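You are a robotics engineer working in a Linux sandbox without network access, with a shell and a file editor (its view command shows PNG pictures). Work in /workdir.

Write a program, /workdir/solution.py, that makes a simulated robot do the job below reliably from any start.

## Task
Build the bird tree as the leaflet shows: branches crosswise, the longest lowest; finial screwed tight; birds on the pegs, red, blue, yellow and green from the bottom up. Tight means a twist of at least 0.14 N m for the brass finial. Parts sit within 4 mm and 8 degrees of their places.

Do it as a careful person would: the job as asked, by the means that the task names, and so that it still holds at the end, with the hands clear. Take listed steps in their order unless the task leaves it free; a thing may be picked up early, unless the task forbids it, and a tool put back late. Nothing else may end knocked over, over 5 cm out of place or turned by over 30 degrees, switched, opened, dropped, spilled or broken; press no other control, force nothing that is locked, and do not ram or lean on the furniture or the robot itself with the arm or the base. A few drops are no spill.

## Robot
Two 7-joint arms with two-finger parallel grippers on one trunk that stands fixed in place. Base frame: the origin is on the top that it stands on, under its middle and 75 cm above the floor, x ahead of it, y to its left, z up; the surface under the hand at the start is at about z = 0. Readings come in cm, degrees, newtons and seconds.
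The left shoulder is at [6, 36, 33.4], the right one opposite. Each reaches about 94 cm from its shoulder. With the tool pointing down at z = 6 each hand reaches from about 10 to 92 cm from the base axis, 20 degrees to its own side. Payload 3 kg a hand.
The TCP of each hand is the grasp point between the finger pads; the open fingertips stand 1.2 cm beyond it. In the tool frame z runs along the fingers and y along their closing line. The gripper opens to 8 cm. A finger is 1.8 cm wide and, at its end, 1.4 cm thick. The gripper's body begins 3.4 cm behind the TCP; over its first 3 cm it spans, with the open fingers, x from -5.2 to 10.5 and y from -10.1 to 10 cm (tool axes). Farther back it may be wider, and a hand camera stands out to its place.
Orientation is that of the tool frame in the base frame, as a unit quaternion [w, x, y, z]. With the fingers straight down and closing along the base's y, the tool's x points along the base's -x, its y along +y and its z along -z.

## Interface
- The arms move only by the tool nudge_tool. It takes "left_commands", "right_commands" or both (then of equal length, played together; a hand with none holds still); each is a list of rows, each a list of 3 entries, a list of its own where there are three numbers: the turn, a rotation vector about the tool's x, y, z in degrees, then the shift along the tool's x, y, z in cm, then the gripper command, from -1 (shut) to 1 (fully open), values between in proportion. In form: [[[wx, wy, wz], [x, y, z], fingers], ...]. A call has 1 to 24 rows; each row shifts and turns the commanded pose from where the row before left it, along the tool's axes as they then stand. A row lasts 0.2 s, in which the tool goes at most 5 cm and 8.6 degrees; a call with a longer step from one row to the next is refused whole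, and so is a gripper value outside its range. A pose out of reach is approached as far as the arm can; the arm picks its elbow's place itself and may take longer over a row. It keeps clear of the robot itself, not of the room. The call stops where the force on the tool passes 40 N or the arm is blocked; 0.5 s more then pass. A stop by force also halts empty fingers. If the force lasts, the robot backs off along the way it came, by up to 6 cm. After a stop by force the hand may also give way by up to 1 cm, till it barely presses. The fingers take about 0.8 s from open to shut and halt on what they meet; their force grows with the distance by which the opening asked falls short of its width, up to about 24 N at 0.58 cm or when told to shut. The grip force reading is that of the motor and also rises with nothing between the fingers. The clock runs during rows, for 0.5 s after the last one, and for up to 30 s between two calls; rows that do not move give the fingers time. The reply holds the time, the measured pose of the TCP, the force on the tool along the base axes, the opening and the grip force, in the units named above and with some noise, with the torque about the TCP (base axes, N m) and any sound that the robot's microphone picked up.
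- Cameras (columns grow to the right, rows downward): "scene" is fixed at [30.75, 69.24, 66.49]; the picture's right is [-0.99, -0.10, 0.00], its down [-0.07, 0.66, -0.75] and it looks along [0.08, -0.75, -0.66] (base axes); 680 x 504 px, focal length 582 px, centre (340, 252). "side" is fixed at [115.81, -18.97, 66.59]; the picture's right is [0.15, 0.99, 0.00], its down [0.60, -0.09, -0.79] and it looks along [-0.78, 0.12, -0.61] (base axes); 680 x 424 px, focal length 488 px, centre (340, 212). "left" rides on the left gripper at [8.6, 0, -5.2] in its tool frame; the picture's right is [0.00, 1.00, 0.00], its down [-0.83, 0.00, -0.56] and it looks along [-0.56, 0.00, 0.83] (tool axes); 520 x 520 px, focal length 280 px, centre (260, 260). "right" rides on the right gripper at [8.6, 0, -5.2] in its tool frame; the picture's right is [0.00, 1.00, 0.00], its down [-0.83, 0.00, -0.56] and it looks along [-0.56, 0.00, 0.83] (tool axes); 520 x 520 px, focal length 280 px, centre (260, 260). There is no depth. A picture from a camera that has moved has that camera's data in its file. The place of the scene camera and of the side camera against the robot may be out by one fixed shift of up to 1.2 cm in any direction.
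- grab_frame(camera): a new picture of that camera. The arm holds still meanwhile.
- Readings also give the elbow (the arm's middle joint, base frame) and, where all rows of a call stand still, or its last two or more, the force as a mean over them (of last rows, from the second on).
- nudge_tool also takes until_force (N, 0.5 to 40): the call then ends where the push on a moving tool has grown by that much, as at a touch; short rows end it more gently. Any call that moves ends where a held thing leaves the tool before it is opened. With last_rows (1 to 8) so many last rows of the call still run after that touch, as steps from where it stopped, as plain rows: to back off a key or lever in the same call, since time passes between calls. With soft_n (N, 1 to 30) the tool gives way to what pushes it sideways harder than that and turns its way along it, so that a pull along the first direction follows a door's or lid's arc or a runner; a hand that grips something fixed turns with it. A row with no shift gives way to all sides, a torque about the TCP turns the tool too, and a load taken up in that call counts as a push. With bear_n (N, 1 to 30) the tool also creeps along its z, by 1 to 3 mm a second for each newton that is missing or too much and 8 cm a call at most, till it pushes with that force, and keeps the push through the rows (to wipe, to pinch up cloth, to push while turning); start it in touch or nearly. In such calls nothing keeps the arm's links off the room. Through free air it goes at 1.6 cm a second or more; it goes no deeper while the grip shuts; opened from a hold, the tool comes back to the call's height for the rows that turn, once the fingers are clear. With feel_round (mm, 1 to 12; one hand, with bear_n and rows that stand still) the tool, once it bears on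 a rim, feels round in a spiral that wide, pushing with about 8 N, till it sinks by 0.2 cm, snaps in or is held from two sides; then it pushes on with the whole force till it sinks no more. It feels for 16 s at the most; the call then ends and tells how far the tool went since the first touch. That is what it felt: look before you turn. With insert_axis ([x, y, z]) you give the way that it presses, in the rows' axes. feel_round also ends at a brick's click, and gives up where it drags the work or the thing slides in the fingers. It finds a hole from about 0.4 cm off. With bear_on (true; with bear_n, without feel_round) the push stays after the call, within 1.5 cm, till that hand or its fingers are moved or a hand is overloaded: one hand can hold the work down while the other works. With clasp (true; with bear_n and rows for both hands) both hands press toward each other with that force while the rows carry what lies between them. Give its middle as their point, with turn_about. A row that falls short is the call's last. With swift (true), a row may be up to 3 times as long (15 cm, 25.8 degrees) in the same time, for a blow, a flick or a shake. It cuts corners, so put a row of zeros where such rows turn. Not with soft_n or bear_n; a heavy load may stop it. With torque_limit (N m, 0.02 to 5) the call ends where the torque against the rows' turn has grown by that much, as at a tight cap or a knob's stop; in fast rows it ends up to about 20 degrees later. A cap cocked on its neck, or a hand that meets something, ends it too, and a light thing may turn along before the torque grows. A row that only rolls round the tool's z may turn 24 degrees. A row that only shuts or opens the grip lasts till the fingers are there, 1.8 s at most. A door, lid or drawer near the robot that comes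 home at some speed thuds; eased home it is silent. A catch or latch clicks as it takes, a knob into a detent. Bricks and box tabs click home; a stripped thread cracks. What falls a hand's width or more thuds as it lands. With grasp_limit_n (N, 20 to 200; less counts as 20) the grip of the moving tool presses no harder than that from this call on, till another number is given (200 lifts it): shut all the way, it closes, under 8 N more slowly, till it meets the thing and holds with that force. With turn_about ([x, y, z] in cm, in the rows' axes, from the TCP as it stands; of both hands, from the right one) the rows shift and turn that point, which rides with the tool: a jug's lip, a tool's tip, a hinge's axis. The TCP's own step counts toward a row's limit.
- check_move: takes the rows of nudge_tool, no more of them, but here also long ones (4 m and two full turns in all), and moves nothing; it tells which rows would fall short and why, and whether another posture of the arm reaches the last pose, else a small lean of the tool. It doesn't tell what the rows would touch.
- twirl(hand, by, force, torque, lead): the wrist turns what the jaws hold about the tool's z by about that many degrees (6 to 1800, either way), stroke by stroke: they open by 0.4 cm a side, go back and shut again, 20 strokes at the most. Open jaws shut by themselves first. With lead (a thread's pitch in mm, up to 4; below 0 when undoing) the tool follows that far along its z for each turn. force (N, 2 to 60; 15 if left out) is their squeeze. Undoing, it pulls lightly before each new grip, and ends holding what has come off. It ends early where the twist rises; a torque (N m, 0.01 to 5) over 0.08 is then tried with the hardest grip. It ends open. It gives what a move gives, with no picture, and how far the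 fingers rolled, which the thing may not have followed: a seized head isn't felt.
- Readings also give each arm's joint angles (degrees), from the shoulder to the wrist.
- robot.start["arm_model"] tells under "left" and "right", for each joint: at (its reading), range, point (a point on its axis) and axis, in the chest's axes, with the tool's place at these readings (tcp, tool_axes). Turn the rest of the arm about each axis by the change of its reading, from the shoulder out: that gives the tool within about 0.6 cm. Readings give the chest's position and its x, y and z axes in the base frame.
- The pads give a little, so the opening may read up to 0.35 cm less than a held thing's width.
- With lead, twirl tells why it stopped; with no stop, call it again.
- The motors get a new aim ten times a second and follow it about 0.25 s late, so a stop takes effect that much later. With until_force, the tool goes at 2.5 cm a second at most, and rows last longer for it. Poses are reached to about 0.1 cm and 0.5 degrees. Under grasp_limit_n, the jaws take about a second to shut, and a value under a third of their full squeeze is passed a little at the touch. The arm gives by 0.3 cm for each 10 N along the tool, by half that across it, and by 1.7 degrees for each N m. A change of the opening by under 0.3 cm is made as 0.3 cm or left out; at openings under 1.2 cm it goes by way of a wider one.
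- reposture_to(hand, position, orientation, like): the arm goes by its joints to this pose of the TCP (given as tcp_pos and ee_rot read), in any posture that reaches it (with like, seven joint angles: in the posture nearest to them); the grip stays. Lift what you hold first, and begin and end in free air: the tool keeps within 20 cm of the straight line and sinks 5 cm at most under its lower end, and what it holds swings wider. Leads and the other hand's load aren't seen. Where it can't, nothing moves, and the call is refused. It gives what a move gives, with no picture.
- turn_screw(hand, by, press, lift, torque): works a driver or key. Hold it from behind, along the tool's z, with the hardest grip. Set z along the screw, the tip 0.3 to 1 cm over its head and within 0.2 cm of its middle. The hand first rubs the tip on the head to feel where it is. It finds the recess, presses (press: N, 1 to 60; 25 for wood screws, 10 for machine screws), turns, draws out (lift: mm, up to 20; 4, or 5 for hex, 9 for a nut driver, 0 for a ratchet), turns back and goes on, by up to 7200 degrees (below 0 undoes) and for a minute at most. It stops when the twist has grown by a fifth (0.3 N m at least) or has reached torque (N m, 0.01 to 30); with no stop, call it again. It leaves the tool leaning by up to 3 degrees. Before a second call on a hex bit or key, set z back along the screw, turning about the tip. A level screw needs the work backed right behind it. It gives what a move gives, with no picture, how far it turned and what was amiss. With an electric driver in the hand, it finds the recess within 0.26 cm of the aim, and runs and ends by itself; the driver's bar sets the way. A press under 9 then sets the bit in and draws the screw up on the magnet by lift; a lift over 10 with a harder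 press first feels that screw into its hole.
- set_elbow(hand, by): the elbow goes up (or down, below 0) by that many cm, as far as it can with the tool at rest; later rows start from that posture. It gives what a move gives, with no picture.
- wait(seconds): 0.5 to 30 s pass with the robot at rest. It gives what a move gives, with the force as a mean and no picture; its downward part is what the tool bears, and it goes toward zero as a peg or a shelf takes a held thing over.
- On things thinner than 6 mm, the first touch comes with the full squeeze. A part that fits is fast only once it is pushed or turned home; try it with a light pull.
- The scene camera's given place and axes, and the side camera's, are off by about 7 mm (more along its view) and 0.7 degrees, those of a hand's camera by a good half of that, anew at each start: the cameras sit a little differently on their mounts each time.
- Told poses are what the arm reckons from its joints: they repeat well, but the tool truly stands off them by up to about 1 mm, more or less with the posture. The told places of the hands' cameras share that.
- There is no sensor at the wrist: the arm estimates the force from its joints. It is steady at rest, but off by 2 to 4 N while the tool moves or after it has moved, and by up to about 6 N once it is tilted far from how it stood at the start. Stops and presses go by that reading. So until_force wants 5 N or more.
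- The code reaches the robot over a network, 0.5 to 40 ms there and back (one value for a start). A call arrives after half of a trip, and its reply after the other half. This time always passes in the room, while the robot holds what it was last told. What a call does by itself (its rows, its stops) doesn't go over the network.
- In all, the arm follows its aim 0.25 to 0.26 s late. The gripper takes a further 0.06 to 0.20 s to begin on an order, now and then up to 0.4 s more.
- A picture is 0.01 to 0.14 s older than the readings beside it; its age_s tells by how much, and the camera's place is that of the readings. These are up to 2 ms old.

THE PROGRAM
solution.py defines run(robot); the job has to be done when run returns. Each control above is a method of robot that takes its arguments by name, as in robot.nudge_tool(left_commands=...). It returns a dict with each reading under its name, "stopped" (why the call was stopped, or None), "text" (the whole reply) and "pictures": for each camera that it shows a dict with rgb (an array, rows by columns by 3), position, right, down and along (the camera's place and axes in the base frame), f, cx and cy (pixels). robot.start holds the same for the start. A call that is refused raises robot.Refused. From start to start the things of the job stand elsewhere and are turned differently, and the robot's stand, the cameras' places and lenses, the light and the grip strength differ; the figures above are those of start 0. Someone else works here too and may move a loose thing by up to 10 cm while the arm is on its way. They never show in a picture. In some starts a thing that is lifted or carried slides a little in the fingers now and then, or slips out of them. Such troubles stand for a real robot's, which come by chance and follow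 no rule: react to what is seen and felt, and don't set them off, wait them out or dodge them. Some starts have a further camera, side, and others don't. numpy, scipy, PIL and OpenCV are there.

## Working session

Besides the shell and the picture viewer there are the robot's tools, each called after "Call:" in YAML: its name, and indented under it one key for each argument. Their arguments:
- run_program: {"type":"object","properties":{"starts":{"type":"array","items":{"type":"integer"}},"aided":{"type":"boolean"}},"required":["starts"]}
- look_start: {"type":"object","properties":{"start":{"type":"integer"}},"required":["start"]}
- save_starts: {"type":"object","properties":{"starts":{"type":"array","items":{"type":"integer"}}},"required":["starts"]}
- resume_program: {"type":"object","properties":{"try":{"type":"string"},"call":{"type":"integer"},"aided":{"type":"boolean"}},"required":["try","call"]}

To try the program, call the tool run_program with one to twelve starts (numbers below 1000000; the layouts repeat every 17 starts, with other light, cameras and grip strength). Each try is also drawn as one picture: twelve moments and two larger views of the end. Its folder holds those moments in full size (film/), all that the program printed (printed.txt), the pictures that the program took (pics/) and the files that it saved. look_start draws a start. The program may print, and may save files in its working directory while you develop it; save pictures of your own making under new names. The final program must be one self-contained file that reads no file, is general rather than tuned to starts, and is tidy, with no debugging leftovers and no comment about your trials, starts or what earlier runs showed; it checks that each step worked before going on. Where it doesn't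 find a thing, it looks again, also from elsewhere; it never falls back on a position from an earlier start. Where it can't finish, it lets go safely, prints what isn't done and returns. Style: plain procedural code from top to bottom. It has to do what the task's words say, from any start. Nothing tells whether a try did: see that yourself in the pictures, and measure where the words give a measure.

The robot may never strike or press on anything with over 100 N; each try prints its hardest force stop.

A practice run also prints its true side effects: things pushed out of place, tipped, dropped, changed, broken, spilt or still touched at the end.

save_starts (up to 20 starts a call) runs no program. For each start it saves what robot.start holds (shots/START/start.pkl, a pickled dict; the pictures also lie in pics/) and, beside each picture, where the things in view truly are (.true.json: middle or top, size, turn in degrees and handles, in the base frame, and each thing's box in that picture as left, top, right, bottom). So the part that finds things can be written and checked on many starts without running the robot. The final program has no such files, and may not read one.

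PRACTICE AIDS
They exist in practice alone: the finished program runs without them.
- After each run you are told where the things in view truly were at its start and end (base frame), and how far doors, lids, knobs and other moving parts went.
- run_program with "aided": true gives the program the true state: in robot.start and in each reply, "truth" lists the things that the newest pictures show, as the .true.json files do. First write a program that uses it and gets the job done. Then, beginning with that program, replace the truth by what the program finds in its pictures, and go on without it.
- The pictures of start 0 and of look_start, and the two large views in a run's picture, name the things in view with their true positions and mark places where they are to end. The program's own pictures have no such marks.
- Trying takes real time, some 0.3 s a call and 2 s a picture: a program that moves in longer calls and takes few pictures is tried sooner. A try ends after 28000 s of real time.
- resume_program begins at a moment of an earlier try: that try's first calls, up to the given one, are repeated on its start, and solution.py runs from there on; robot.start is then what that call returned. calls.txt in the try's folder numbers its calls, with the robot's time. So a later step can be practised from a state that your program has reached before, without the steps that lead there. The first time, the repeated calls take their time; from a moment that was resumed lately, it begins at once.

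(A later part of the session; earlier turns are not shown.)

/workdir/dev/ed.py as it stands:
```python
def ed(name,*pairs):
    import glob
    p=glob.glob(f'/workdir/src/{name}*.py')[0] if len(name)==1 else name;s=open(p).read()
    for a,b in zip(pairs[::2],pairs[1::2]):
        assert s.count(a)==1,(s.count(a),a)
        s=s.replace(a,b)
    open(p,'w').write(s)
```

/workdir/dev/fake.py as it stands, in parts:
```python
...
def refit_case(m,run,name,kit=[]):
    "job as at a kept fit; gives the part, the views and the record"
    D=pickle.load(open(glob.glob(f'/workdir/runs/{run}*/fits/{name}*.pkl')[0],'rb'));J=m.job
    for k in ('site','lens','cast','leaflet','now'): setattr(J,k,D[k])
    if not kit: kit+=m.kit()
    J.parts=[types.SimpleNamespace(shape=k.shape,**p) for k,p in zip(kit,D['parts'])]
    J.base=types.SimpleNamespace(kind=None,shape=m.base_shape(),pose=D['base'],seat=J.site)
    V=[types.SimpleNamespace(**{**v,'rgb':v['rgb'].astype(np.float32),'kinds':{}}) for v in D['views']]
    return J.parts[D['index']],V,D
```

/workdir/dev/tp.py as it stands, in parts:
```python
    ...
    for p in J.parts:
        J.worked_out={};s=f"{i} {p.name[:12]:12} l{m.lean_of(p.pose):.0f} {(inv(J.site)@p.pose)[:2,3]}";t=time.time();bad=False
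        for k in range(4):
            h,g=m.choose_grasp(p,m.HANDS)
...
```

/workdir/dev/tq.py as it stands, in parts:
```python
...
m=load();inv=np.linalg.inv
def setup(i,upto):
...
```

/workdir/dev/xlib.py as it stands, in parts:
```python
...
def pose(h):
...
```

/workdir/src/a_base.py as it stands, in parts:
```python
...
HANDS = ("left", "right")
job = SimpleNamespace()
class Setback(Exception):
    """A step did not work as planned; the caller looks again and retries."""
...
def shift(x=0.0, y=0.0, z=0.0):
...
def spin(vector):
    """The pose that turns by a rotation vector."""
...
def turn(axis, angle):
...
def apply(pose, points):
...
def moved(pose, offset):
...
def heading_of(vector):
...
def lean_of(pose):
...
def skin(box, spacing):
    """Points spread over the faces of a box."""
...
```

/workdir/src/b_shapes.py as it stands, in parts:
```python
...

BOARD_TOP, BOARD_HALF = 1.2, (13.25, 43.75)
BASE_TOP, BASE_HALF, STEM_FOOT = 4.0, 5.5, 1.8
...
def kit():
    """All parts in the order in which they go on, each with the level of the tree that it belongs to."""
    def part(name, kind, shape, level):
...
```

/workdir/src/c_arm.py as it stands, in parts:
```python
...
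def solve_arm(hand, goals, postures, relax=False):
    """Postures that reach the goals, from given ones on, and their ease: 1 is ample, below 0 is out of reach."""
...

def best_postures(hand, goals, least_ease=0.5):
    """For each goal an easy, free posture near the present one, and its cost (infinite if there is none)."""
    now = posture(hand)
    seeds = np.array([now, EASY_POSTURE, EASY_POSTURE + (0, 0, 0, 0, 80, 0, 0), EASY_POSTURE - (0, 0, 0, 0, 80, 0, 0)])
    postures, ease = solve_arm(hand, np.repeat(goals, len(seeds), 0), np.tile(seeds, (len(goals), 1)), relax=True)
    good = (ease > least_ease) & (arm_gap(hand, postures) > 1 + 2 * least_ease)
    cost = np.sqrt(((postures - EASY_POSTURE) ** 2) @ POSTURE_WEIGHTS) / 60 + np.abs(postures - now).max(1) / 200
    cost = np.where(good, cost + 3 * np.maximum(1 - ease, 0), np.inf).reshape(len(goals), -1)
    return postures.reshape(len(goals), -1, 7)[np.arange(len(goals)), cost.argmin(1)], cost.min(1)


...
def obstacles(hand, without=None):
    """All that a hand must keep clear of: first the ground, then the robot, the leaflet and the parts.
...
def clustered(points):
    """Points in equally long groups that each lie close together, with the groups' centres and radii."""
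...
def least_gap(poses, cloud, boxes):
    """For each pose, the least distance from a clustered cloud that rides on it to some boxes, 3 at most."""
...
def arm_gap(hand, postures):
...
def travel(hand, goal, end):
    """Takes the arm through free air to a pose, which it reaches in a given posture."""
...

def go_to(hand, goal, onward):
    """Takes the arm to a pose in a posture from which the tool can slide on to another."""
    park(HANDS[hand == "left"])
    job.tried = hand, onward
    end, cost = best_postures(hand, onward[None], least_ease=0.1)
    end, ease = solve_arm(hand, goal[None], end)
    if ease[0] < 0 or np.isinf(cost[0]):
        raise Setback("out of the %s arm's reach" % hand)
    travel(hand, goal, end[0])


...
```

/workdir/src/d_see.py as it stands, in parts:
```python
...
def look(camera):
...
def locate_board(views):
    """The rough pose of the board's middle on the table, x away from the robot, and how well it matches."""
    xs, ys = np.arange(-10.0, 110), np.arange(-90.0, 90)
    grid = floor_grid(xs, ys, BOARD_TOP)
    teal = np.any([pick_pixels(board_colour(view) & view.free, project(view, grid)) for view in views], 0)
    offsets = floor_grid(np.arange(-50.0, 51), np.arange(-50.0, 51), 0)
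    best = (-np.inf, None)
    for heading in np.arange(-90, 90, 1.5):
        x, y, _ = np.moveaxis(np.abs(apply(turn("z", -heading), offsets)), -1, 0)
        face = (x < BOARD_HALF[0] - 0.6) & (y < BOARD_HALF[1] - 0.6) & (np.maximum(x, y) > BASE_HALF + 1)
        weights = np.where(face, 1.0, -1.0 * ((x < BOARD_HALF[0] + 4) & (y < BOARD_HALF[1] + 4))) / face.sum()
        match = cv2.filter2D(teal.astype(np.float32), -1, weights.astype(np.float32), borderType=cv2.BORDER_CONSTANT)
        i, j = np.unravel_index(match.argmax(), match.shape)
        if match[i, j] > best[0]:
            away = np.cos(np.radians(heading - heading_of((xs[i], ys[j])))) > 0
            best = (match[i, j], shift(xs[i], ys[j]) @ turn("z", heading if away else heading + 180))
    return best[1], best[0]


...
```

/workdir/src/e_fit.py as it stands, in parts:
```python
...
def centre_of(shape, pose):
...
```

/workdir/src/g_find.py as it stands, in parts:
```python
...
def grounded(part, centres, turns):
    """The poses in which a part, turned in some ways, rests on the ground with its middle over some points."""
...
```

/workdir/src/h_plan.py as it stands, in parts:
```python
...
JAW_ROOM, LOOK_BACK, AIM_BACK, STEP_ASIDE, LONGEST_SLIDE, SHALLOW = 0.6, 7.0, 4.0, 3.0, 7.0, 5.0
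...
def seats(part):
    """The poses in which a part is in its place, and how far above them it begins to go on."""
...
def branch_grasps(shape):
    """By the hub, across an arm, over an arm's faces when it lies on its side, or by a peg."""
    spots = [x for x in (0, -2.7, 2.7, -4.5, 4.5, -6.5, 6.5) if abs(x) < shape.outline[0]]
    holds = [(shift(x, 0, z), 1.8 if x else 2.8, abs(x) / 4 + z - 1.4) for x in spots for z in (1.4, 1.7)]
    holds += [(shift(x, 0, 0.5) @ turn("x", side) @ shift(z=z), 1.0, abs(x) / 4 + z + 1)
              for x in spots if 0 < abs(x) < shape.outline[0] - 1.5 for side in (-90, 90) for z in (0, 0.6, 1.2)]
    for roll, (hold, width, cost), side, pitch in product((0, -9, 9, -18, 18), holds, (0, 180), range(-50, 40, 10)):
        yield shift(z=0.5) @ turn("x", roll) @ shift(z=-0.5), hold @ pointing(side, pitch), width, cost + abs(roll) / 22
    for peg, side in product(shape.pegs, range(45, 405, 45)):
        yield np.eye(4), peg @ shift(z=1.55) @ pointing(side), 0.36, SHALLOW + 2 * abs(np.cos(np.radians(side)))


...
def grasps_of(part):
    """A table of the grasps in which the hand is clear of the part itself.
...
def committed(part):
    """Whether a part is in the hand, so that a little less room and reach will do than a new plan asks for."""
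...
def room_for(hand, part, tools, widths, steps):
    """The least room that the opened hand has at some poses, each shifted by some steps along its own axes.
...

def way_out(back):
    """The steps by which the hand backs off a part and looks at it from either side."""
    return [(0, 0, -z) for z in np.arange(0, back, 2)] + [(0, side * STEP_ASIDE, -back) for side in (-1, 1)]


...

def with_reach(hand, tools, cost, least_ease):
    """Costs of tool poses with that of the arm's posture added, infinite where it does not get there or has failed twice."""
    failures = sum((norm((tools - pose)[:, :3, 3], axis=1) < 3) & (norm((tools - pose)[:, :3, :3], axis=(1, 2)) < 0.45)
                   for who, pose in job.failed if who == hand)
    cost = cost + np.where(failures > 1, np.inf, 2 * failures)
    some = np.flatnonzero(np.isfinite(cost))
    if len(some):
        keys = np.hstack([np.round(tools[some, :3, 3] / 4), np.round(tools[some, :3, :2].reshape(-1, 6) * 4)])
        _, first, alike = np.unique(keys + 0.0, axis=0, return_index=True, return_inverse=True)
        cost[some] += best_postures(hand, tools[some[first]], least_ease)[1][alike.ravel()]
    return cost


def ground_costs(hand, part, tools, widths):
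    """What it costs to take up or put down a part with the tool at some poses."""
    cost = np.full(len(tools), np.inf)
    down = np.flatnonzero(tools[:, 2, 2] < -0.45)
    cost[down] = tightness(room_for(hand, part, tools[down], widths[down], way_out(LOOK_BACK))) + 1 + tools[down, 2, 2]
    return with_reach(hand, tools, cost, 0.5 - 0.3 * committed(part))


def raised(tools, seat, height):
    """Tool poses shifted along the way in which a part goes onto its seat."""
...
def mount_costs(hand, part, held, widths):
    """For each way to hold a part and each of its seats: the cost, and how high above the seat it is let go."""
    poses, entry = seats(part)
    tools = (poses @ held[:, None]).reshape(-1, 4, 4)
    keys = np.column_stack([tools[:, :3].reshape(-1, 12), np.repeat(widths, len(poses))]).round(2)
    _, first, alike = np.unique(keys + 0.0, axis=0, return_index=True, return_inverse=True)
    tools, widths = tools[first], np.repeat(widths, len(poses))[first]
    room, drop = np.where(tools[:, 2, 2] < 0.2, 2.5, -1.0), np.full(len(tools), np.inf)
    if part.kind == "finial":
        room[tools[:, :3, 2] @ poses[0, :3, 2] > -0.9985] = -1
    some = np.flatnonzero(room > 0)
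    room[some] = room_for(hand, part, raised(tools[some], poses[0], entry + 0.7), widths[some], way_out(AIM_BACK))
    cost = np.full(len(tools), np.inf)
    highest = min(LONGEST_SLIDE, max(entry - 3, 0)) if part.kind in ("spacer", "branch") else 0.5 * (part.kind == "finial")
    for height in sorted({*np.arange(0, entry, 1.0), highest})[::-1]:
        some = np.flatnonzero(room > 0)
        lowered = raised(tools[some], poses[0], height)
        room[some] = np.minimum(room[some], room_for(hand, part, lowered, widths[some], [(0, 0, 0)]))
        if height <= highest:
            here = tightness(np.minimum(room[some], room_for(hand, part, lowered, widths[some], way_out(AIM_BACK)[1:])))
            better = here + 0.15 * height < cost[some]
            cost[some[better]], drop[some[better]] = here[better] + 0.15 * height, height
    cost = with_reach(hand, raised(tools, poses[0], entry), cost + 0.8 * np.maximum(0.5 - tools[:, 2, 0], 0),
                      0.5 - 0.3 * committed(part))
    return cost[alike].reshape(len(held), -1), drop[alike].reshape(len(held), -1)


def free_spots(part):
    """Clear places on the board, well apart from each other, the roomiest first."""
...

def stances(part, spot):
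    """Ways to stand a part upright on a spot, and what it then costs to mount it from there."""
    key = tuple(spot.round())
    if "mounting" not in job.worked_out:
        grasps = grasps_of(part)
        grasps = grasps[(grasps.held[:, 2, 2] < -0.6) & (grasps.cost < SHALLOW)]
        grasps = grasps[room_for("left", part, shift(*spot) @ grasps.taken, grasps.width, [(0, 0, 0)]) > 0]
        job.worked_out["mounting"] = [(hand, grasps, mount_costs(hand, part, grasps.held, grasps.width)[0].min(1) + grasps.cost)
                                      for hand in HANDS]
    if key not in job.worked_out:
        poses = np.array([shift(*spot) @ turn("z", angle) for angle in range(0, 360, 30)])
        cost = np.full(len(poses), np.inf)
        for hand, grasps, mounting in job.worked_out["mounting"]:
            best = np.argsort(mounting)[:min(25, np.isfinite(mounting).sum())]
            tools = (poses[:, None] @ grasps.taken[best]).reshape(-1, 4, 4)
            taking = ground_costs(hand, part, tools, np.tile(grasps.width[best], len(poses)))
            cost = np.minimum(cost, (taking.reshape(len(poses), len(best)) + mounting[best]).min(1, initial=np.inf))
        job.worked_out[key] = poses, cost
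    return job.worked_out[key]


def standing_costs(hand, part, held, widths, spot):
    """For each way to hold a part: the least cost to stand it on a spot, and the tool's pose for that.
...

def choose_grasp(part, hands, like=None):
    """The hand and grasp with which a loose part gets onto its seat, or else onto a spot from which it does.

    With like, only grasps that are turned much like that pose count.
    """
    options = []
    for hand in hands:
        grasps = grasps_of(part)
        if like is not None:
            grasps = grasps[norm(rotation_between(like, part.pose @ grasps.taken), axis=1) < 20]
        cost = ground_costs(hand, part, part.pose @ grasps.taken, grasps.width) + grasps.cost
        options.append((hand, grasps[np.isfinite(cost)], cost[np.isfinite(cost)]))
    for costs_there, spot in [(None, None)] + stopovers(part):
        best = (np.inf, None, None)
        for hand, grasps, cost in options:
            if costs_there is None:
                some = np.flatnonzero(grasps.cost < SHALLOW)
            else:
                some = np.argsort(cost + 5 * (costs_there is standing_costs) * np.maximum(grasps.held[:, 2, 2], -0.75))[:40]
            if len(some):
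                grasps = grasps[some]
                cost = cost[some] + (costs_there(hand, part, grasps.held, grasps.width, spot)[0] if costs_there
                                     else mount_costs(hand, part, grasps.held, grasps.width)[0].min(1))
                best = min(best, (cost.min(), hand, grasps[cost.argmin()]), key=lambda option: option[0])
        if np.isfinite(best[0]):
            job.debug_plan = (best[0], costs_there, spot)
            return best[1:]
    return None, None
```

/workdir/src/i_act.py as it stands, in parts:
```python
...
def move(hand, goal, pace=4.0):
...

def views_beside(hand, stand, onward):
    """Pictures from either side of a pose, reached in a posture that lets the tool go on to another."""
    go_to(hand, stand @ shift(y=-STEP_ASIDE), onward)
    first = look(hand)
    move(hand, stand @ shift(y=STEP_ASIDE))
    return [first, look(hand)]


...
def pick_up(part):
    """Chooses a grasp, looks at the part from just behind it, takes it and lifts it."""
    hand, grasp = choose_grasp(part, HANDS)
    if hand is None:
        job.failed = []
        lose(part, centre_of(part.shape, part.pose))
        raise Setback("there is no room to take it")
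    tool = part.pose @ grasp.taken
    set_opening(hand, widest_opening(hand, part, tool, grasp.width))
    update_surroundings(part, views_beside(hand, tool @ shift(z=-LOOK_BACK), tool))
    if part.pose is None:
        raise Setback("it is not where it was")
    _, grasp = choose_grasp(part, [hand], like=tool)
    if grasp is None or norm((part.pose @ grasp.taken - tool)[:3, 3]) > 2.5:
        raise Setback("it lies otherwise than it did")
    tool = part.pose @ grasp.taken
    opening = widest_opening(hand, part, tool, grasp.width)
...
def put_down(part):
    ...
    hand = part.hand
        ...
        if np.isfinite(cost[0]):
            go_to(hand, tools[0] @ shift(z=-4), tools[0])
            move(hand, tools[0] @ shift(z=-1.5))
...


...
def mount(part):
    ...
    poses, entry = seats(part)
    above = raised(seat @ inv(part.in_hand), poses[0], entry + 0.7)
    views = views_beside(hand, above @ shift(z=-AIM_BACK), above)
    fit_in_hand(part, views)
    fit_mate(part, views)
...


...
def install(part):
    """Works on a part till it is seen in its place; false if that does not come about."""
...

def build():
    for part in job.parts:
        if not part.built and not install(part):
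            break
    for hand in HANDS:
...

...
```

```bash
cd /workdir/dev; python - <<'E'
from ed import ed
ed('b','1.2, (13.25, 43.75)','1.2, (13.5, 44.0)')
ed('d','(x < BOARD_HALF[0] - 0.6) & (y < BOARD_HALF[1] - 0.6)','(x < BOARD_HALF[0] - 0.85) & (y < BOARD_HALF[1] - 0.85)')
ed('c','''def best_postures(hand, goals, least_ease=0.5):
    """For each goal an easy, free posture near the present one, and its cost (infinite if there is none)."""
''','''def best_postures(hand, goals, least_ease=0.5, steps=()):
    """For each goal an easy, free posture near the present one, and its cost (infinite if there is none).

    From that posture the tool can also make some steps along its own axes.
    """
''','''    postures, ease = solve_arm(hand, np.repeat(goals, len(seeds), 0), np.tile(seeds, (len(goals), 1)), relax=True)
''','''    repeated = np.repeat(goals, len(seeds), 0)
    postures, ease = solve_arm(hand, repeated, np.tile(seeds, (len(goals), 1)), relax=True)
    for step in steps:
        ease = np.minimum(ease, solve_arm(hand, repeated @ shift(*step), postures)[1])
''','''def go_to(hand, goal, onward):
    """Takes the arm to a pose in a posture from which the tool can slide on to another."""
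''','''def go_to(hand, pose, steps):
    """Takes the tool to the first of some steps off a pose, in a posture from which it can slide to all of them."""
''','''    job.tried = hand, onward
    end, cost = best_postures(hand, onward[None], least_ease=0.1)
    end, ease = solve_arm(hand, goal[None], end)
    if ease[0] < 0 or np.isinf(cost[0]):
        raise Setback("out of the %s arm's reach" % hand)
    travel(hand, goal, end[0])''','''    job.tried, goal = (hand, pose), pose @ shift(*steps[0])
    end, cost = best_postures(hand, pose[None], 0, steps)
    if np.isinf(cost[0]):
        raise Setback("it is out of the %s arm's reach" % hand)
    travel(hand, goal, solve_arm(hand, goal[None], end)[0][0])''')
ed('h','def with_reach(hand, tools, cost, least_ease):','def with_reach(hand, part, tools, cost, back):',
'best_postures(hand, tools[some[first]], least_ease)[1][alike.ravel()]','best_postures(hand, tools[some[first]], 0.45 - 0.35 * committed(part), sidesteps(back))[1][alike.ravel()]',
'with_reach(hand, tools, cost, 0.5 - 0.3 * committed(part))','with_reach(hand, part, tools, cost, LOOK_BACK)',
'''with_reach(hand, raised(tools, poses[0], entry), cost + 0.8 * np.maximum(0.5 - tools[:, 2, 0], 0),
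                      0.5 - 0.3 * committed(part))''','''with_reach(hand, part, raised(tools, poses[0], entry + 0.7), cost + 0.8 * np.maximum(0.5 - tools[:, 2, 0], 0), AIM_BACK)''',
'''def way_out(back):
    """The steps by which the hand backs off a part and looks at it from either side."""
    return [(0, 0, -z) for z in np.arange(0, back, 2)] + [(0, side * STEP_ASIDE, -back) for side in (-1, 1)]
''','''def sidesteps(back):
    """The steps from a part to where the hand looks at it from either side."""
    return [(0, side * STEP_ASIDE, -back) for side in (-1, 1)]


def way_out(back):
    return [(0, 0, -z) for z in np.arange(0, back, 2)] + sidesteps(back)
''','np.round(tools[some, :3, 3] / 4)','np.round(tools[some, :3, 3] / 2.5)')
ed('i','''def views_beside(hand, stand, onward):
    """Pictures from either side of a pose, reached in a posture that lets the tool go on to another."""
    go_to(hand, stand @ shift(y=-STEP_ASIDE), onward)
    first = look(hand)
    move(hand, stand @ shift(y=STEP_ASIDE))
''','''def views_beside(hand, tool, back):
    """Pictures from either side, some way behind a pose that the tool is to reach."""
    go_to(hand, tool, sidesteps(back))
    first = look(hand)
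    move(hand, tool @ shift(*sidesteps(back)[1]))
''','views_beside(hand, tool @ shift(z=-LOOK_BACK), tool)','views_beside(hand, tool, LOOK_BACK)','go_to(hand, tools[0] @ shift(z=-4), tools[0])','go_to(hand, tools[0], [(0, 0, -4)])',
'''    above = raised(seat @ inv(part.in_hand), poses[0], entry + 0.7)
    views = views_beside(hand, above @ shift(z=-AIM_BACK), above)
''','''    views = views_beside(hand, raised(seat @ inv(part.in_hand), poses[0], entry + 0.7), AIM_BACK)
''')
ed('/workdir/dev/fake.py','''    if not kit: kit+=m.kit()''','''    if not kit: kit+=m.kit()''')
E
cat > d2.py <<'E'
from tq import *
for i in range(17):
    setup(i,0);J=m.job
    for k,p in enumerate(J.parts):
        l=m.lean_of(p.pose)
        if l>4 and p.kind not in('stem',):
            S=inv(J.site)@p.pose;ax=S[:3,0 if p.kind=='branch' else 2]
            print(i,k,p.name,'lean %.0f'%l,'at',m.centre_of(p.shape,S),'axis h%.0f'%m.heading_of(ax),'up in part',p.pose[2,:3], 'h%.0f'%m.heading_of(p.pose[2,:3]))
E
python d2.py
```

```text
0 7 spacer 4 lean 89 at [17.23  8.1   1.5 ] axis h-0 up in part [-1.    0.    0.01] h180
0 17 second green bird lean 94 at [-0.69 13.82  2.57] axis h126 up in part [ 0.99  0.15 -0.07] h9
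1 5 spacer 3 lean 89 at [16.11 19.72  1.52] axis h-6 up in part [-1.    0.    0.02] h180
1 7 spacer 4 lean 90 at [17.1  35.2   1.49] axis h0 up in part [-1.    0.    0.01] h180
2 8 12 cm branch lean 10 at [ 15.22 -23.41   1.43] axis h11 up in part [-0.16  0.06  0.99] h159
2 11 second red bird lean 92 at [-18.17  20.98   1.22] axis h170 up in part [ 0.25  0.97 -0.04] h76
2 13 second blue bird lean 93 at [17.66 31.86  1.26] axis h-6 up in part [ 0.49 -0.87 -0.05] h-60
3 7 spacer 4 lean 88 at [-11.8  -19.37   2.74] axis h180 up in part [-1.    0.    0.04] h180
3 13 second blue bird lean 28 at [-8.8  41.46  2.61] axis h-30 up in part [ 0.1  -0.46  0.88] h-78
3 16 first green bird lean 92 at [-17.05  22.78   1.27] axis h-156 up in part [ 0.27  0.96 -0.04] h75
4 9 finial lean 94 at [14.92 15.49  1.22] axis h-1 up in part [-1.    0.   -0.08] h180
5 5 spacer 3 lean 89 at [16.33 29.49  1.51] axis h4 up in part [-1.    0.    0.02] h180
6 16 first green bird lean 93 at [17.03  6.03  1.4 ] axis h17 up in part [-0.7  -0.71 -0.06] h-135
7 8 12 cm branch lean 14 at [ 15.83 -20.97   1.26] axis h116 up in part [0.11 0.22 0.97] h64
7 9 finial lean 94 at [-16.66  16.56   1.23] axis h-161 up in part [-1.    0.   -0.08] h180
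7 17 second green bird lean 93 at [-18.15  25.18   1.24] axis h-153 up in part [-0.96  0.28 -0.06] h164
9 3 spacer 2 lean 84 at [16.11 25.08  1.33] axis h-0 up in part [-0.99  0.    0.11] h180
9 5 spacer 3 lean 89 at [17.27 10.37  1.52] axis h-18 up in part [-1.    0.    0.03] h180
9 16 first green bird lean 92 at [-18.35  27.06   1.  ] axis h171 up in part [-0.29 -0.96 -0.04] h-107
10 7 spacer 4 lean 89 at [17.22 22.11  1.5 ] axis h11 up in part [-1.    0.    0.01] h180
10 8 12 cm branch lean 90 at [ 14.78 -28.13   1.41] axis h90 up in part [ 0.02  1.   -0.  ] h89
10 15 second yellow bird lean 106 at [17.36 26.56  1.58] axis h6 up in part [ 0.25 -0.93 -0.28] h-75
11 5 spacer 3 lean 66 at [-16.3   20.48   2.01] axis h-171 up in part [-0.91  0.    0.41] h180
11 7 spacer 4 lean 90 at [15.16 26.    1.48] axis h4 up in part [-1.  0.  0.] h180
12 15 second yellow bird lean 107 at [17.49 15.49  1.58] axis h3 up in part [ 0.25 -0.92 -0.29] h-75
13 7 spacer 4 lean 90 at [16.56  9.57  1.49] axis h177 up in part [-1.  0.  0.] h180
13 8 12 cm branch lean 9 at [ 15.73 -18.64   1.23] axis h38 up in part [-0.12  0.1   0.99] h140
13 17 second green bird lean 93 at [-16.47  15.58   1.47] axis h170 up in part [-0.22 -0.98 -0.05] h-102
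14 16 first green bird lean 93 at [18.31  3.03  1.41] axis h3 up in part [-0.7  -0.71 -0.06] h-135
14 17 second green bird lean 93 at [-19.11  23.82   1.4 ] axis h-170 up in part [-0.7   0.71 -0.06] h135
15 7 spacer 4 lean 89 at [-16.66  29.61   1.51] axis h-178 up in part [-1.    0.    0.02] h180
15 8 12 cm branch lean 24 at [ 15.32 -10.42   1.07] axis h80 up in part [-0.05  0.4   0.91] h97
16 11 second red bird lean 94 at [17.7   4.32  1.47] axis h-14 up in part [-0.25  0.96 -0.07] h105
16 15 second yellow bird lean 26 at [17.11 41.69  1.81] axis h-32 up in part [-0.38  0.22  0.9 ] h150
```

```bash
cd /workdir/dev; python - <<'E'
from ed import ed
ed('h','(90, 270), np.arange(-60, 61, 7.5), (0, 0.4))','(90, 270), np.arange(-135, 136, 7.5), (0, 0.4, 0.8))','for tilt in (0, -6, 6, -12, 12, -18, 18):','for tilt in (0, -6, 6, -12, 12, -18, 18, -24, 24):')
E
cat > d3.py <<'E'
from tq import *
C=[(0,17),(2,11),(2,13),(3,16),(6,16),(7,17),(9,16),(10,15),(12,15),(13,17),(14,16),(14,17),(16,11)]
for i,k in (C[int(sys.argv[1])::2] if len(sys.argv)>1 else C):
    p=setup(i,k);g=m.grasps_of(p);print(i,p.name,'up h%.0f'%m.heading_of(p.pose[2,:3]),len(g))
    for h in m.HANDS:
        c=m.ground_costs(h,p,p.pose@g.taken,g.width);ok=np.isfinite(c);G=g[ok]
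        if not ok.any(): print('  ',h,'none');continue
        mc=m.mount_costs(h,p,G.held,G.width)[0].min(1);sp=m.free_spots(p)[0]
        rel=np.degrees(np.arccos(-G.held[:,2,2]));S=np.argsort(rel)[:60]
        sc=m.standing_costs(h,p,G.held[S],G.width[S],sp)[0]
        print('  ',h,'ground',{float(w):int((G.width==w).sum()) for w in np.unique(G.width)},'direct',(np.isfinite(mc)&(G.cost<5)).sum(),'%.1f'%(mc+c[ok]+G.cost).min(),'least pitch %.0f'%rel.min(),'stand',np.isfinite(sc).sum(),'%.1f'%(sc+(c[ok]+G.cost)[S]).min(),flush=True)
E
export OMP_NUM_THREADS=1; python d3.py 0 > /tmp/a & python d3.py 1 > /tmp/b; wait; cat /tmp/a /tmp/b
```

```text
0 second green bird up h9 8416
   left ground {2.75: 27} direct 4 6.6 least pitch 45 stand 20 10.5
   right ground {2.75: 28} direct 2 5.6 least pitch 45 stand 22 9.1
2 second blue bird up h-60 8416
   left ground {2.75: 93, 3.5: 4, 3.7: 20} direct 0 inf least pitch 75 stand 4 15.7
   right ground {2.75: 45, 3.7: 4} direct 0 inf least pitch 90 stand 0 inf
6 first green bird up h-135 8416
   left ground {2.75: 17, 3.7: 7} direct 0 inf least pitch 82 stand 0 inf
   right ground {2.75: 2, 3.7: 1} direct 0 inf least pitch 82 stand 0 inf
9 first green bird up h-107 8416
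   left ground {2.75: 7, 3.5: 4, 3.7: 3} direct 0 inf least pitch 90 stand 0 inf
   right ground {2.75: 7, 3.5: 4} direct 0 inf least pitch 112 stand 0 inf
12 second yellow bird up h-75 8416
   left ground {2.75: 38, 3.5: 45} direct 0 inf least pitch 90 stand 0 inf
   right ground {2.75: 36, 3.5: 30} direct 0 inf least pitch 90 stand 0 inf
14 first green bird up h-135 8416
   left ground {2.75: 13, 3.7: 8} direct 0 inf least pitch 90 stand 0 inf
   right ground {2.75: 6, 3.7: 6} direct 0 inf least pitch 82 stand 0 inf
16 second red bird up h105 8416
   left ground {3.5: 11} direct 2 6.8 least pitch 90 stand 0 inf
   right ground {3.5: 22} direct 4 5.5 least pitch 75 stand 2 14.5
2 second red bird up h76 8416
   left ground {3.7: 6} direct 0 inf least pitch 90 stand 0 inf
   right none
3 first green bird up h75 8416
   left ground {2.75: 32, 3.5: 21, 3.7: 3} direct 0 inf least pitch 83 stand 0 inf
   right ground {2.75: 28, 3.5: 7} direct 0 inf least pitch 105 stand 0 inf
7 second green bird up h164 8416
   left ground {2.75: 145, 3.7: 9} direct 0 inf least pitch 68 stand 0 inf
   right ground {2.75: 125, 3.7: 6} direct 0 inf least pitch 75 stand 3 15.7
10 second yellow bird up h-75 8416
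   left ground {2.75: 103, 3.5: 59} direct 0 inf least pitch 90 stand 0 inf
   right ground {2.75: 89, 3.5: 31} direct 0 inf least pitch 90 stand 0 inf
13 second green bird up h-102 8416
   left ground {2.75: 3, 3.5: 33} direct 0 inf least pitch 83 stand 0 inf
   right ground {2.75: 1, 3.5: 17} direct 0 inf least pitch 90 stand 0 inf
14 second green bird up h135 8416
   left ground {2.75: 43, 3.7: 4} direct 0 inf least pitch 90 stand 0 inf
   right ground {2.75: 31, 3.7: 1} direct 0 inf least pitch 90 stand 0 inf
```

```bash
cd /workdir/dev; cat > d4.py <<'E'
from tq import *
from collections import Counter
def desc(T):
    T=inv(m.job.site)@T
    return f"(h{m.heading_of(np.cross(T[:3,1],[0,0,-1])):.0f} t{np.degrees(np.arctan2(-T[2,0],-T[2,2])):.0f} r{np.degrees(np.arcsin(T[2,1])):.0f} xyz{T[:3,3]})"
for i,k in [(12,15),(6,16),(13,17),(14,17),(2,13)]:
    p=setup(i,k);g=m.grasps_of(p);print(i,p.name,'up h%.0f'%m.heading_of(p.pose[2,:3]))
    for h in m.HANDS:
        c=m.ground_costs(h,p,p.pose@g.taken,g.width);ok=np.isfinite(c)&(g.cost<5);G=g[ok]
        poses,entry=m.seats(p);cnt=Counter();ex={}
        for gg in G:
            for si,s in enumerate(poses):
                T=(s@gg.held)[None];w=np.array([gg.width]);up='camup' if T[0,2,0]>0 else 'camdown'
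                if T[0,2,2]>=.2: why='upward'
                elif m.room_for(h,p,T,w,[(0,0,0)])[0]<=0: why='room seat'
                elif m.room_for(h,p,m.raised(T,s,entry+.7),w,[(0,0,0)])[0]<=0: why='room above'
                elif m.room_for(h,p,m.raised(T,s,entry+.7),w,m.way_out(4))[0]<=0: why='wayout above'
                elif m.room_for(h,p,T,w,m.way_out(4))[0]<=0: why='wayout seat'
                elif np.isinf(m.best_postures(h,T,.45)[1][0]): why='reach'
                elif np.isinf(m.best_postures(h,T,.45,m.sidesteps(4))[1][0]): why='reach side'
                else: why='ok'
                cnt[si,up,why]+=1;ex[si,up,why]=desc(T[0])
        print('  ',h,[(k,v,ex[k]) if k[2] not in('upward',) and k[1]=='camup' else (k,v) for k,v in sorted(cnt.items()) if k[2]!='upward'])
E
python d4.py
```

```text
12 second yellow bird up h-75
   left [((0, 'camup', 'room seat'), 6, '(h105 t-90 r7 xyz[-0.19  5.63 18.45])')]
   right [((0, 'camdown', 'room seat'), 1), ((0, 'camup', 'room seat'), 1, '(h112 t-97 r7 xyz[-0.08  5.67 18.35])')]
6 first green bird up h-135
   left []
   right []
13 second green bird up h-102
   left [((0, 'camdown', 'room seat'), 16)]
   right [((0, 'camup', 'room seat'), 2, '(h90 t-90 r7 xyz[ 4.5  -0.8  22.65])')]
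14 second green bird up h135
   left []
   right []
2 second blue bird up h-60
   left [((0, 'camdown', 'room above'), 1), ((0, 'camdown', 'room seat'), 1), ((0, 'camup', 'room above'), 1, '(h112 t-97 r7 xyz[ 8.82 -0.73 14.15])'), ((0, 'camup', 'room seat'), 1, '(h112 t-90 r7 xyz[ 8.81 -0.74 14.25])')]
   right []
```

```bash
cd /workdir/dev; python - <<'E'
import re
p='/workdir/src/h_plan.py';s=open(p).read()
a=s.index('def stances(part, spot):')
s=s[:a]+'''def resting_poses(part, spot, upright):
    """A part on a spot under twelve headings, upright or the way it lies."""
    attitude = np.eye(4) if upright else moved(part.pose, -part.pose[:3, 3])
    poses = grounded(part, [spot], [turn("z", angle) @ attitude for angle in range(0, 360, 30)])[0]
    poses[:, 2, 3] -= 0.7 * (part.kind == "stem")
    return poses


def onward_costs(part, spot, upright):
    """For each resting pose on a spot, what it costs to get the part from there onto its seat."""
    attitude, poses = () if upright else tuple(part.pose[2, :3].round(1)), resting_poses(part, spot, upright)
    if attitude not in job.worked_out:
        grasps = grasps_of(part)
        grasps = grasps[((poses[0] @ grasps.taken)[:, 2, 2] < -0.6) & (grasps.cost < SHALLOW)]
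        in_the_open = moved(poses[0], (150, 0, -spot[2]))
        grasps = grasps[room_for("left", part, in_the_open @ grasps.taken, grasps.width, [(0, 0, 0)]) > 0]
        job.worked_out[attitude] = []
        for hand in HANDS:
            cost = mount_costs(hand, part, grasps.held, grasps.width)[0].min(1)
            if not upright and can_stand(part):
                some = np.argsort(grasps.cost + 8 * grasps.held[:, 2, 2])[:30]
                cost[some] = np.minimum(cost[some], standing_costs(hand, part, grasps.held[some], grasps.width[some], spot)[0])
            best = np.argsort(cost + grasps.cost)[:min(25, np.isfinite(cost).sum())]
            job.worked_out[attitude].append((hand, grasps[best], (cost + grasps.cost)[best]))
    key = attitude, tuple(spot.round())
    if key not in job.worked_out:
        job.worked_out[key] = np.full(len(poses), np.inf)
        for hand, grasps, cost in job.worked_out[attitude]:
            tools = (poses[:, None] @ grasps.taken).reshape(-1, 4, 4)
            cost = cost + ground_costs(hand, part, tools, np.tile(grasps.width, len(poses))).reshape(len(poses), len(grasps))
            job.worked_out[key] = np.minimum(job.worked_out[key], cost.min(1, initial=np.inf))
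    return job.worked_out[key]


def can_stand(part):
    return part.kind != "stem"


def standing_costs(hand, part, held, widths, spot):
    """For each way to hold a part: the least cost to stand it on a spot, and the tool's pose for that.

    A part that is let go a little tilted rights itself.
    """
    poses, costs = resting_poses(part, spot, True), onward_costs(part, spot, True)
    best, chosen = np.full(len(held), np.inf), np.array(held)
    for tilt in (0, -6, 6, -12, 12, -18, 18, -24, 24):
        some = np.flatnonzero(best > 2 + costs.min() + abs(tilt) / 6)
        if len(some) and (tilt == 0 or not part.shape.outline[0]):
            tools = poses[:, None] @ np.array([spin(tilt * tool[:3, 1]) @ tool for tool in held[some]])
            tools[..., 2, 3] += spot[2] + 0.05 - apply(tools[0] @ inv(held[some]), part.shape.corners)[..., 2].min(1)
            cost = ground_costs(hand, part, tools.reshape(-1, 4, 4), np.tile(widths[some], len(poses)))
            cost = cost.reshape(len(poses), -1) + costs[:, None] + abs(tilt) / 6
            better = cost.min(0) < best[some]
            best[some[better]] = cost.min(0)[better]
            chosen[some[better]] = tools[cost.argmin(0), np.arange(len(some))][better]
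    return best, chosen


def laying_costs(hand, part, held, widths, spot):
    """For each way to hold a part: the least cost to put it on a spot the way it lay, and the tool's pose for that."""
    poses = resting_poses(part, spot + (0, 0, 0), False)
    tools = shift(z=0.1) @ poses[:, None] @ held
    cost = ground_costs(hand, part, tools.reshape(-1, 4, 4), np.tile(widths, len(poses))).reshape(len(poses), -1)
    if part.shape.outline[0]:
        body = clustered(np.vstack([skin(box, 1) for box in part.shape.boxes]))
        cost[least_gap(poses, body, obstacles(hand, part)[2:]) < 2] = np.inf
    cost += np.minimum(onward_costs(part, spot, False), 30)[:, None]
    return cost.min(0), tools[cost.argmin(0), np.arange(len(held))]


def stopovers(part):
    """The ways to put a part down for a new grasp, the better ones first."""
    spots = free_spots(part)
    return [(standing_costs, spot) for spot in spots if can_stand(part)] + [(laying_costs, spot) for spot in spots]


'''+s[s.index('def choose_grasp'):]
s=s.replace('spot + (0, 0, 0)','spot')
open(p,'w').write(s)
from ed import ed
ed('h','''              for x in spots if 0 < abs(x) < shape.outline[0] - 1.5 for side''','''              for x in (-3.2, 3.2) for side''')
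ed('i','''def build():
    for part in job.parts:
        if not part.built and not install(part):
''','''def take_awkward_first(part):
    """Of the loose parts that are just like one, lets the one that leans most be the next."""
    alike = [other for other in job.parts if other.kind == part.kind and other.shape is part.shape and not other.built]
    other = max(alike, key=lambda other: -1 if other.pose is None else lean_of(other.pose) // 15)
    part.pose, other.pose = other.pose, part.pose


def build():
    for part in job.parts:
        if part.built:
            continue
        take_awkward_first(part)
        if not install(part):
''')
ed('tp.py','''        J.worked_out={};s=''','''        m.take_awkward_first(p);J.worked_out={};s=''','for k in range(4):','for k in range(5):','k==3','k==4')
E
export OMP_NUM_THREADS=1; python tp.py -q 0 2 3 4 5 6 7 8 1 > /tmp/a 2>&1 & python tp.py -q 9 10 11 12 13 14 15 16 > /tmp/b 2>&1; wait; cat /tmp/a /tmp/b
```

```text
0 12 cm branch l1 [16. -7.] | l c9.9 w0.4 g5.0 (h-7 t1 r-0 z2.6) -> DOWN (h105 t0 r0 z3.8) lean0 | r c2.6 w2.8 g0.3 (h-165 t-10 r0 z2.9) -> (h180 t-10 r0 z21.5) drop 0.0 mc1.2 [3s]
0 first yellow l0 [-16.  36.] NO PLAN [0s]
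0 set-downs 1 time 34
2 first red bi l92 [-17.  21.] | l c14.4 w3.7 g5.5 (h-100 t-24 r-2 z1.8) -> DOWN (h170 t-24 r-2 z3.4) lean92 | l c5.1 w3.5 g1.8 (h73 t11 r-14 z3.3) -> (h-90 t-82 r-7 z10.2) drop 0.0 mc2.1 [8s]
2 first blue b l93 [16. 32.] | l c15.7 w2.8 g5.6 (h-7 t18 r-15 z2.3) -> DOWN (h-135 t-57 r0 z3.2) lean18 | r c2.9 w2.8 g0.3 (h-51 t-22 r0 z2.9) -> (h-143 t-22 r0 z14.1) drop 0.0 mc1.2 [5s]
2 set-downs 3 time 46
3 second red b l0 [17. 21.] | r c7.8 w3.5 g3.7 (h-30 t-22 r7 z2.6) -> (h67 t-22 r7 z10.8) drop 0.0 mc2.1 [2s]
3 first blue b l28 [-9. 42.] | l c6.5 w3.5 g1.8 (h142 t-28 r-12 z3.6) -> DOWN (h90 t0 r-7 z3.9) lean0 | l c2.9 w2.8 g0.3 (h-180 t-38 r0 z3.0) -> (h-0 t-38 r0 z14.2) drop 0.0 mc1.4 [6s]
3 first green  l92 [-16.  23.] | l c13.0 w3.5 g2.6 (h-163 t-13 r-0 z1.5) -> DOWN (h77 t-13 r-0 z3.1) lean92 | l c10.7 w3.5 g2.4 (h77 t26 r-8 z3.3) -> DOWN (h-157 t-56 r-7 z3.7) lean12 | l c2.7 w2.8 g0.3 (h114 t-15 r0 z3.0) -> (h172 t-15 r0 z22.6) drop 0.0 mc1.5 [13s]
3 set-downs 4 time 52
4 finial       l94 [14. 16.] | l c11.1 w2.4 g0.4 (h-1 t19 r0 z1.6) -> DOWN (h-90 t-51 r0 z3.2) lean24 | r c2.7 w2.4 g0.4 (h-105 t0 r0 z3.0) -> (h-105 t0 r0 z22.8) drop 0.0 mc1.1 [5s]
4 second red b l0 [-2. 16.] | l c7.3 w2.8 g0.3 (h151 t30 r0 z2.9) -> (h-158 t30 r0 z9.9) drop 0.0 mc4.5 [1s]
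4 set-downs 1 time 36
5 set-downs 1 time 36
6 first green  l93 [16.  6.] | l c38.0 w3.7 g5.5 (h107 t15 r-3 z2.0) -> DOWN (h77 t15 r-3 z3.2) lean93 | l c37.4 w3.7 g5.5 (h77 t0 r-3 z3.1) -> DOWN (h107 t0 r-3 z3.3) lean93 | l c37.4 w3.7 g5.5 (h107 t-10 r-3 z3.1) -> DOWN (h107 t-10 r-3 z3.2) lean93 | l c37.4 w3.7 g5.5 (h107 t-10 r-3 z3.1) -> DOWN (h107 t-10 r-3 z3.2) lean93 NO PLAN [13s]
6 set-downs 6 time 55
7 finial       l94 [-16.  17.] | l c11.9 w2.4 g0.4 (h19 t-12 r0 z1.6) -> DOWN (h139 t-12 r0 z2.9) lean94 | l c9.1 w2.4 g0.3 (h139 t-49 r0 z2.8) -> DOWN (h60 t33 r0 z2.8) lean12 | r c2.7 w2.4 g0.4 (h-75 t0 r0 z3.0) -> (h-105 t0 r0 z22.8) drop 0.0 mc1.1 [7s]
7 second red b l0 [17. 24.] | r c7.4 w3.5 g3.3 (h107 t-30 r-7 z2.2) -> (h-112 t-30 r-7 z10.4) drop 0.0 mc1.0 [1s]
7 first green  l93 [-17.  26.] | r c15.7 w2.8 g5.6 (h-153 t18 r-9 z2.3) -> DOWN (h-38 t-51 r0 z3.4) lean24 | r c2.7 w2.8 g0.3 (h-172 t-15 r0 z3.0) -> (h-142 t-15 r0 z22.6) drop 0.0 mc1.1 [8s]
7 set-downs 4 time 46
8 second red b l0 [15.  6.] | r c10.8 w2.8 g5.6 (h164 t-22 r0 z2.2) -> DOWN (h-172 t-22 r0 z3.4) lean0 | r c2.9 w2.8 g0.3 (h113 t-30 r0 z2.9) -> (h142 t-30 r0 z9.9) drop 0.0 mc1.2 [6s]
8 set-downs 3 time 49
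1 set-downs 1 time 38
9 first green  l92 [-17.  27.] | r c11.8 w3.5 g3.0 (h178 t-28 r-2 z1.8) -> DOWN (h-92 t-28 r-2 z3.5) lean92 | r c6.0 w3.5 g2.4 (h-92 t24 r-10 z3.4) -> (h82 t-68 r7 z23.0) drop 0.0 mc2.1 [8s]
9 set-downs 2 time 47
10 spacer 1     l89 [16. 22.] | l c10.8 w3.2 g5.5 (h101 t5 r1 z2.1) -> DOWN (h41 t5 r1 z3.4) lean89 | r c3.1 w3.0 g0.1 (h-49 t7 r0 z2.7) -> (h-90 t-83 r0 z5.6) drop 4.0 mc1.9 [11s]
10 first yellow l106 [16. 26.] | l c9.8 w3.5 g1.8 (h-163 t-3 r-13 z2.2) -> DOWN (h107 t-3 r-13 z3.4) lean106 | r c5.8 w3.5 g2.6 (h-78 t16 r-2 z2.9) -> (h105 t-90 r7 z18.5) drop 0.0 mc1.5 [7s]
10 set-downs 2 time 45
11 set-downs 1 time 36
12 first yellow l107 [16. 15.] | r c7.9 w3.5 g3.7 (h8 t9 r-9 z2.2) -> (h112 t-97 r7 z18.3) drop 0.0 mc2.5 [1s]
12 set-downs 2 time 44
13 set-downs 1 time 34
14 first green  l93 [17.  3.] | r c37.9 w3.7 g5.5 (h-87 t-25 r3 z1.9) -> DOWN (h-117 t-25 r3 z3.2) lean93 | l c37.4 w3.7 g5.5 (h63 t0 r-3 z3.1) -> DOWN (h93 t0 r-3 z3.3) lean93 | l c37.4 w3.7 g5.5 (h93 t0 r-3 z3.1) -> DOWN (h93 t0 r-3 z3.3) lean93 | l c37.4 w3.7 g5.5 (h93 t0 r-3 z3.1) -> DOWN (h93 t0 r-3 z3.3) lean93 NO PLAN [13s]
14 second green l93 [-18.  24.] | l c32.5 w2.8 g0.2 (h-170 t-12 r-0 z1.6) -> DOWN (h130 t-12 r-0 z2.8) lean93 | l c37.4 w2.8 g5.6 (h129 t-11 r-15 z3.6) -> DOWN (h99 t-11 r-15 z3.8) lean93 | l c37.4 w2.8 g5.6 (h99 t-11 r-15 z3.6) -> DOWN (h99 t-11 r-15 z3.8) lean93 | l c37.4 w2.8 g5.6 (h99 t-11 r-15 z3.6) -> DOWN (h99 t-11 r-15 z3.8) lean93 NO PLAN [11s]
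14 set-downs 8 time 58
15 set-downs 1 time 38
16 set-downs 2 time 40
```

```bash
cd /workdir/dev; cat > d5.py <<'E'
from tq import *
from collections import Counter
i,k=int(sys.argv[1]),int(sys.argv[2])
p=setup(i,k);g=m.grasps_of(p);print(i,p.name,p.pose[:3,3]);T=p.pose@g.taken;d=T[:,2,2]<-.45;T=T[d];w=g.width[d];gc=g.cost[d]
for h in m.HANDS:
    r0=m.room_for(h,p,T,w,[(0,0,0)])>0;r1=m.room_for(h,p,T,w,m.way_out(7)[:-2])>0;r2=m.room_for(h,p,T,w,m.way_out(7))>0
    print(h,len(T),r0.sum(),r1.sum(),r2.sum())
    if r2.any():
        for e,st in ((0,()),(.45,()),(0,m.sidesteps(7)),(.2,m.sidesteps(7)),(.45,m.sidesteps(7))):
            P,c=m.best_postures(h,T[r2],e,st);print('  ',e,len(st),np.isfinite(c).sum(),P[c.argmin()],m.arm_gap(h,P[c.argmin()][None]))
E
python d5.py 0 14
```

```text
0 first yellow bird [ 5.33 11.16  0.  ]
left 2620 13 11 0
right 2620 15 10 0
```

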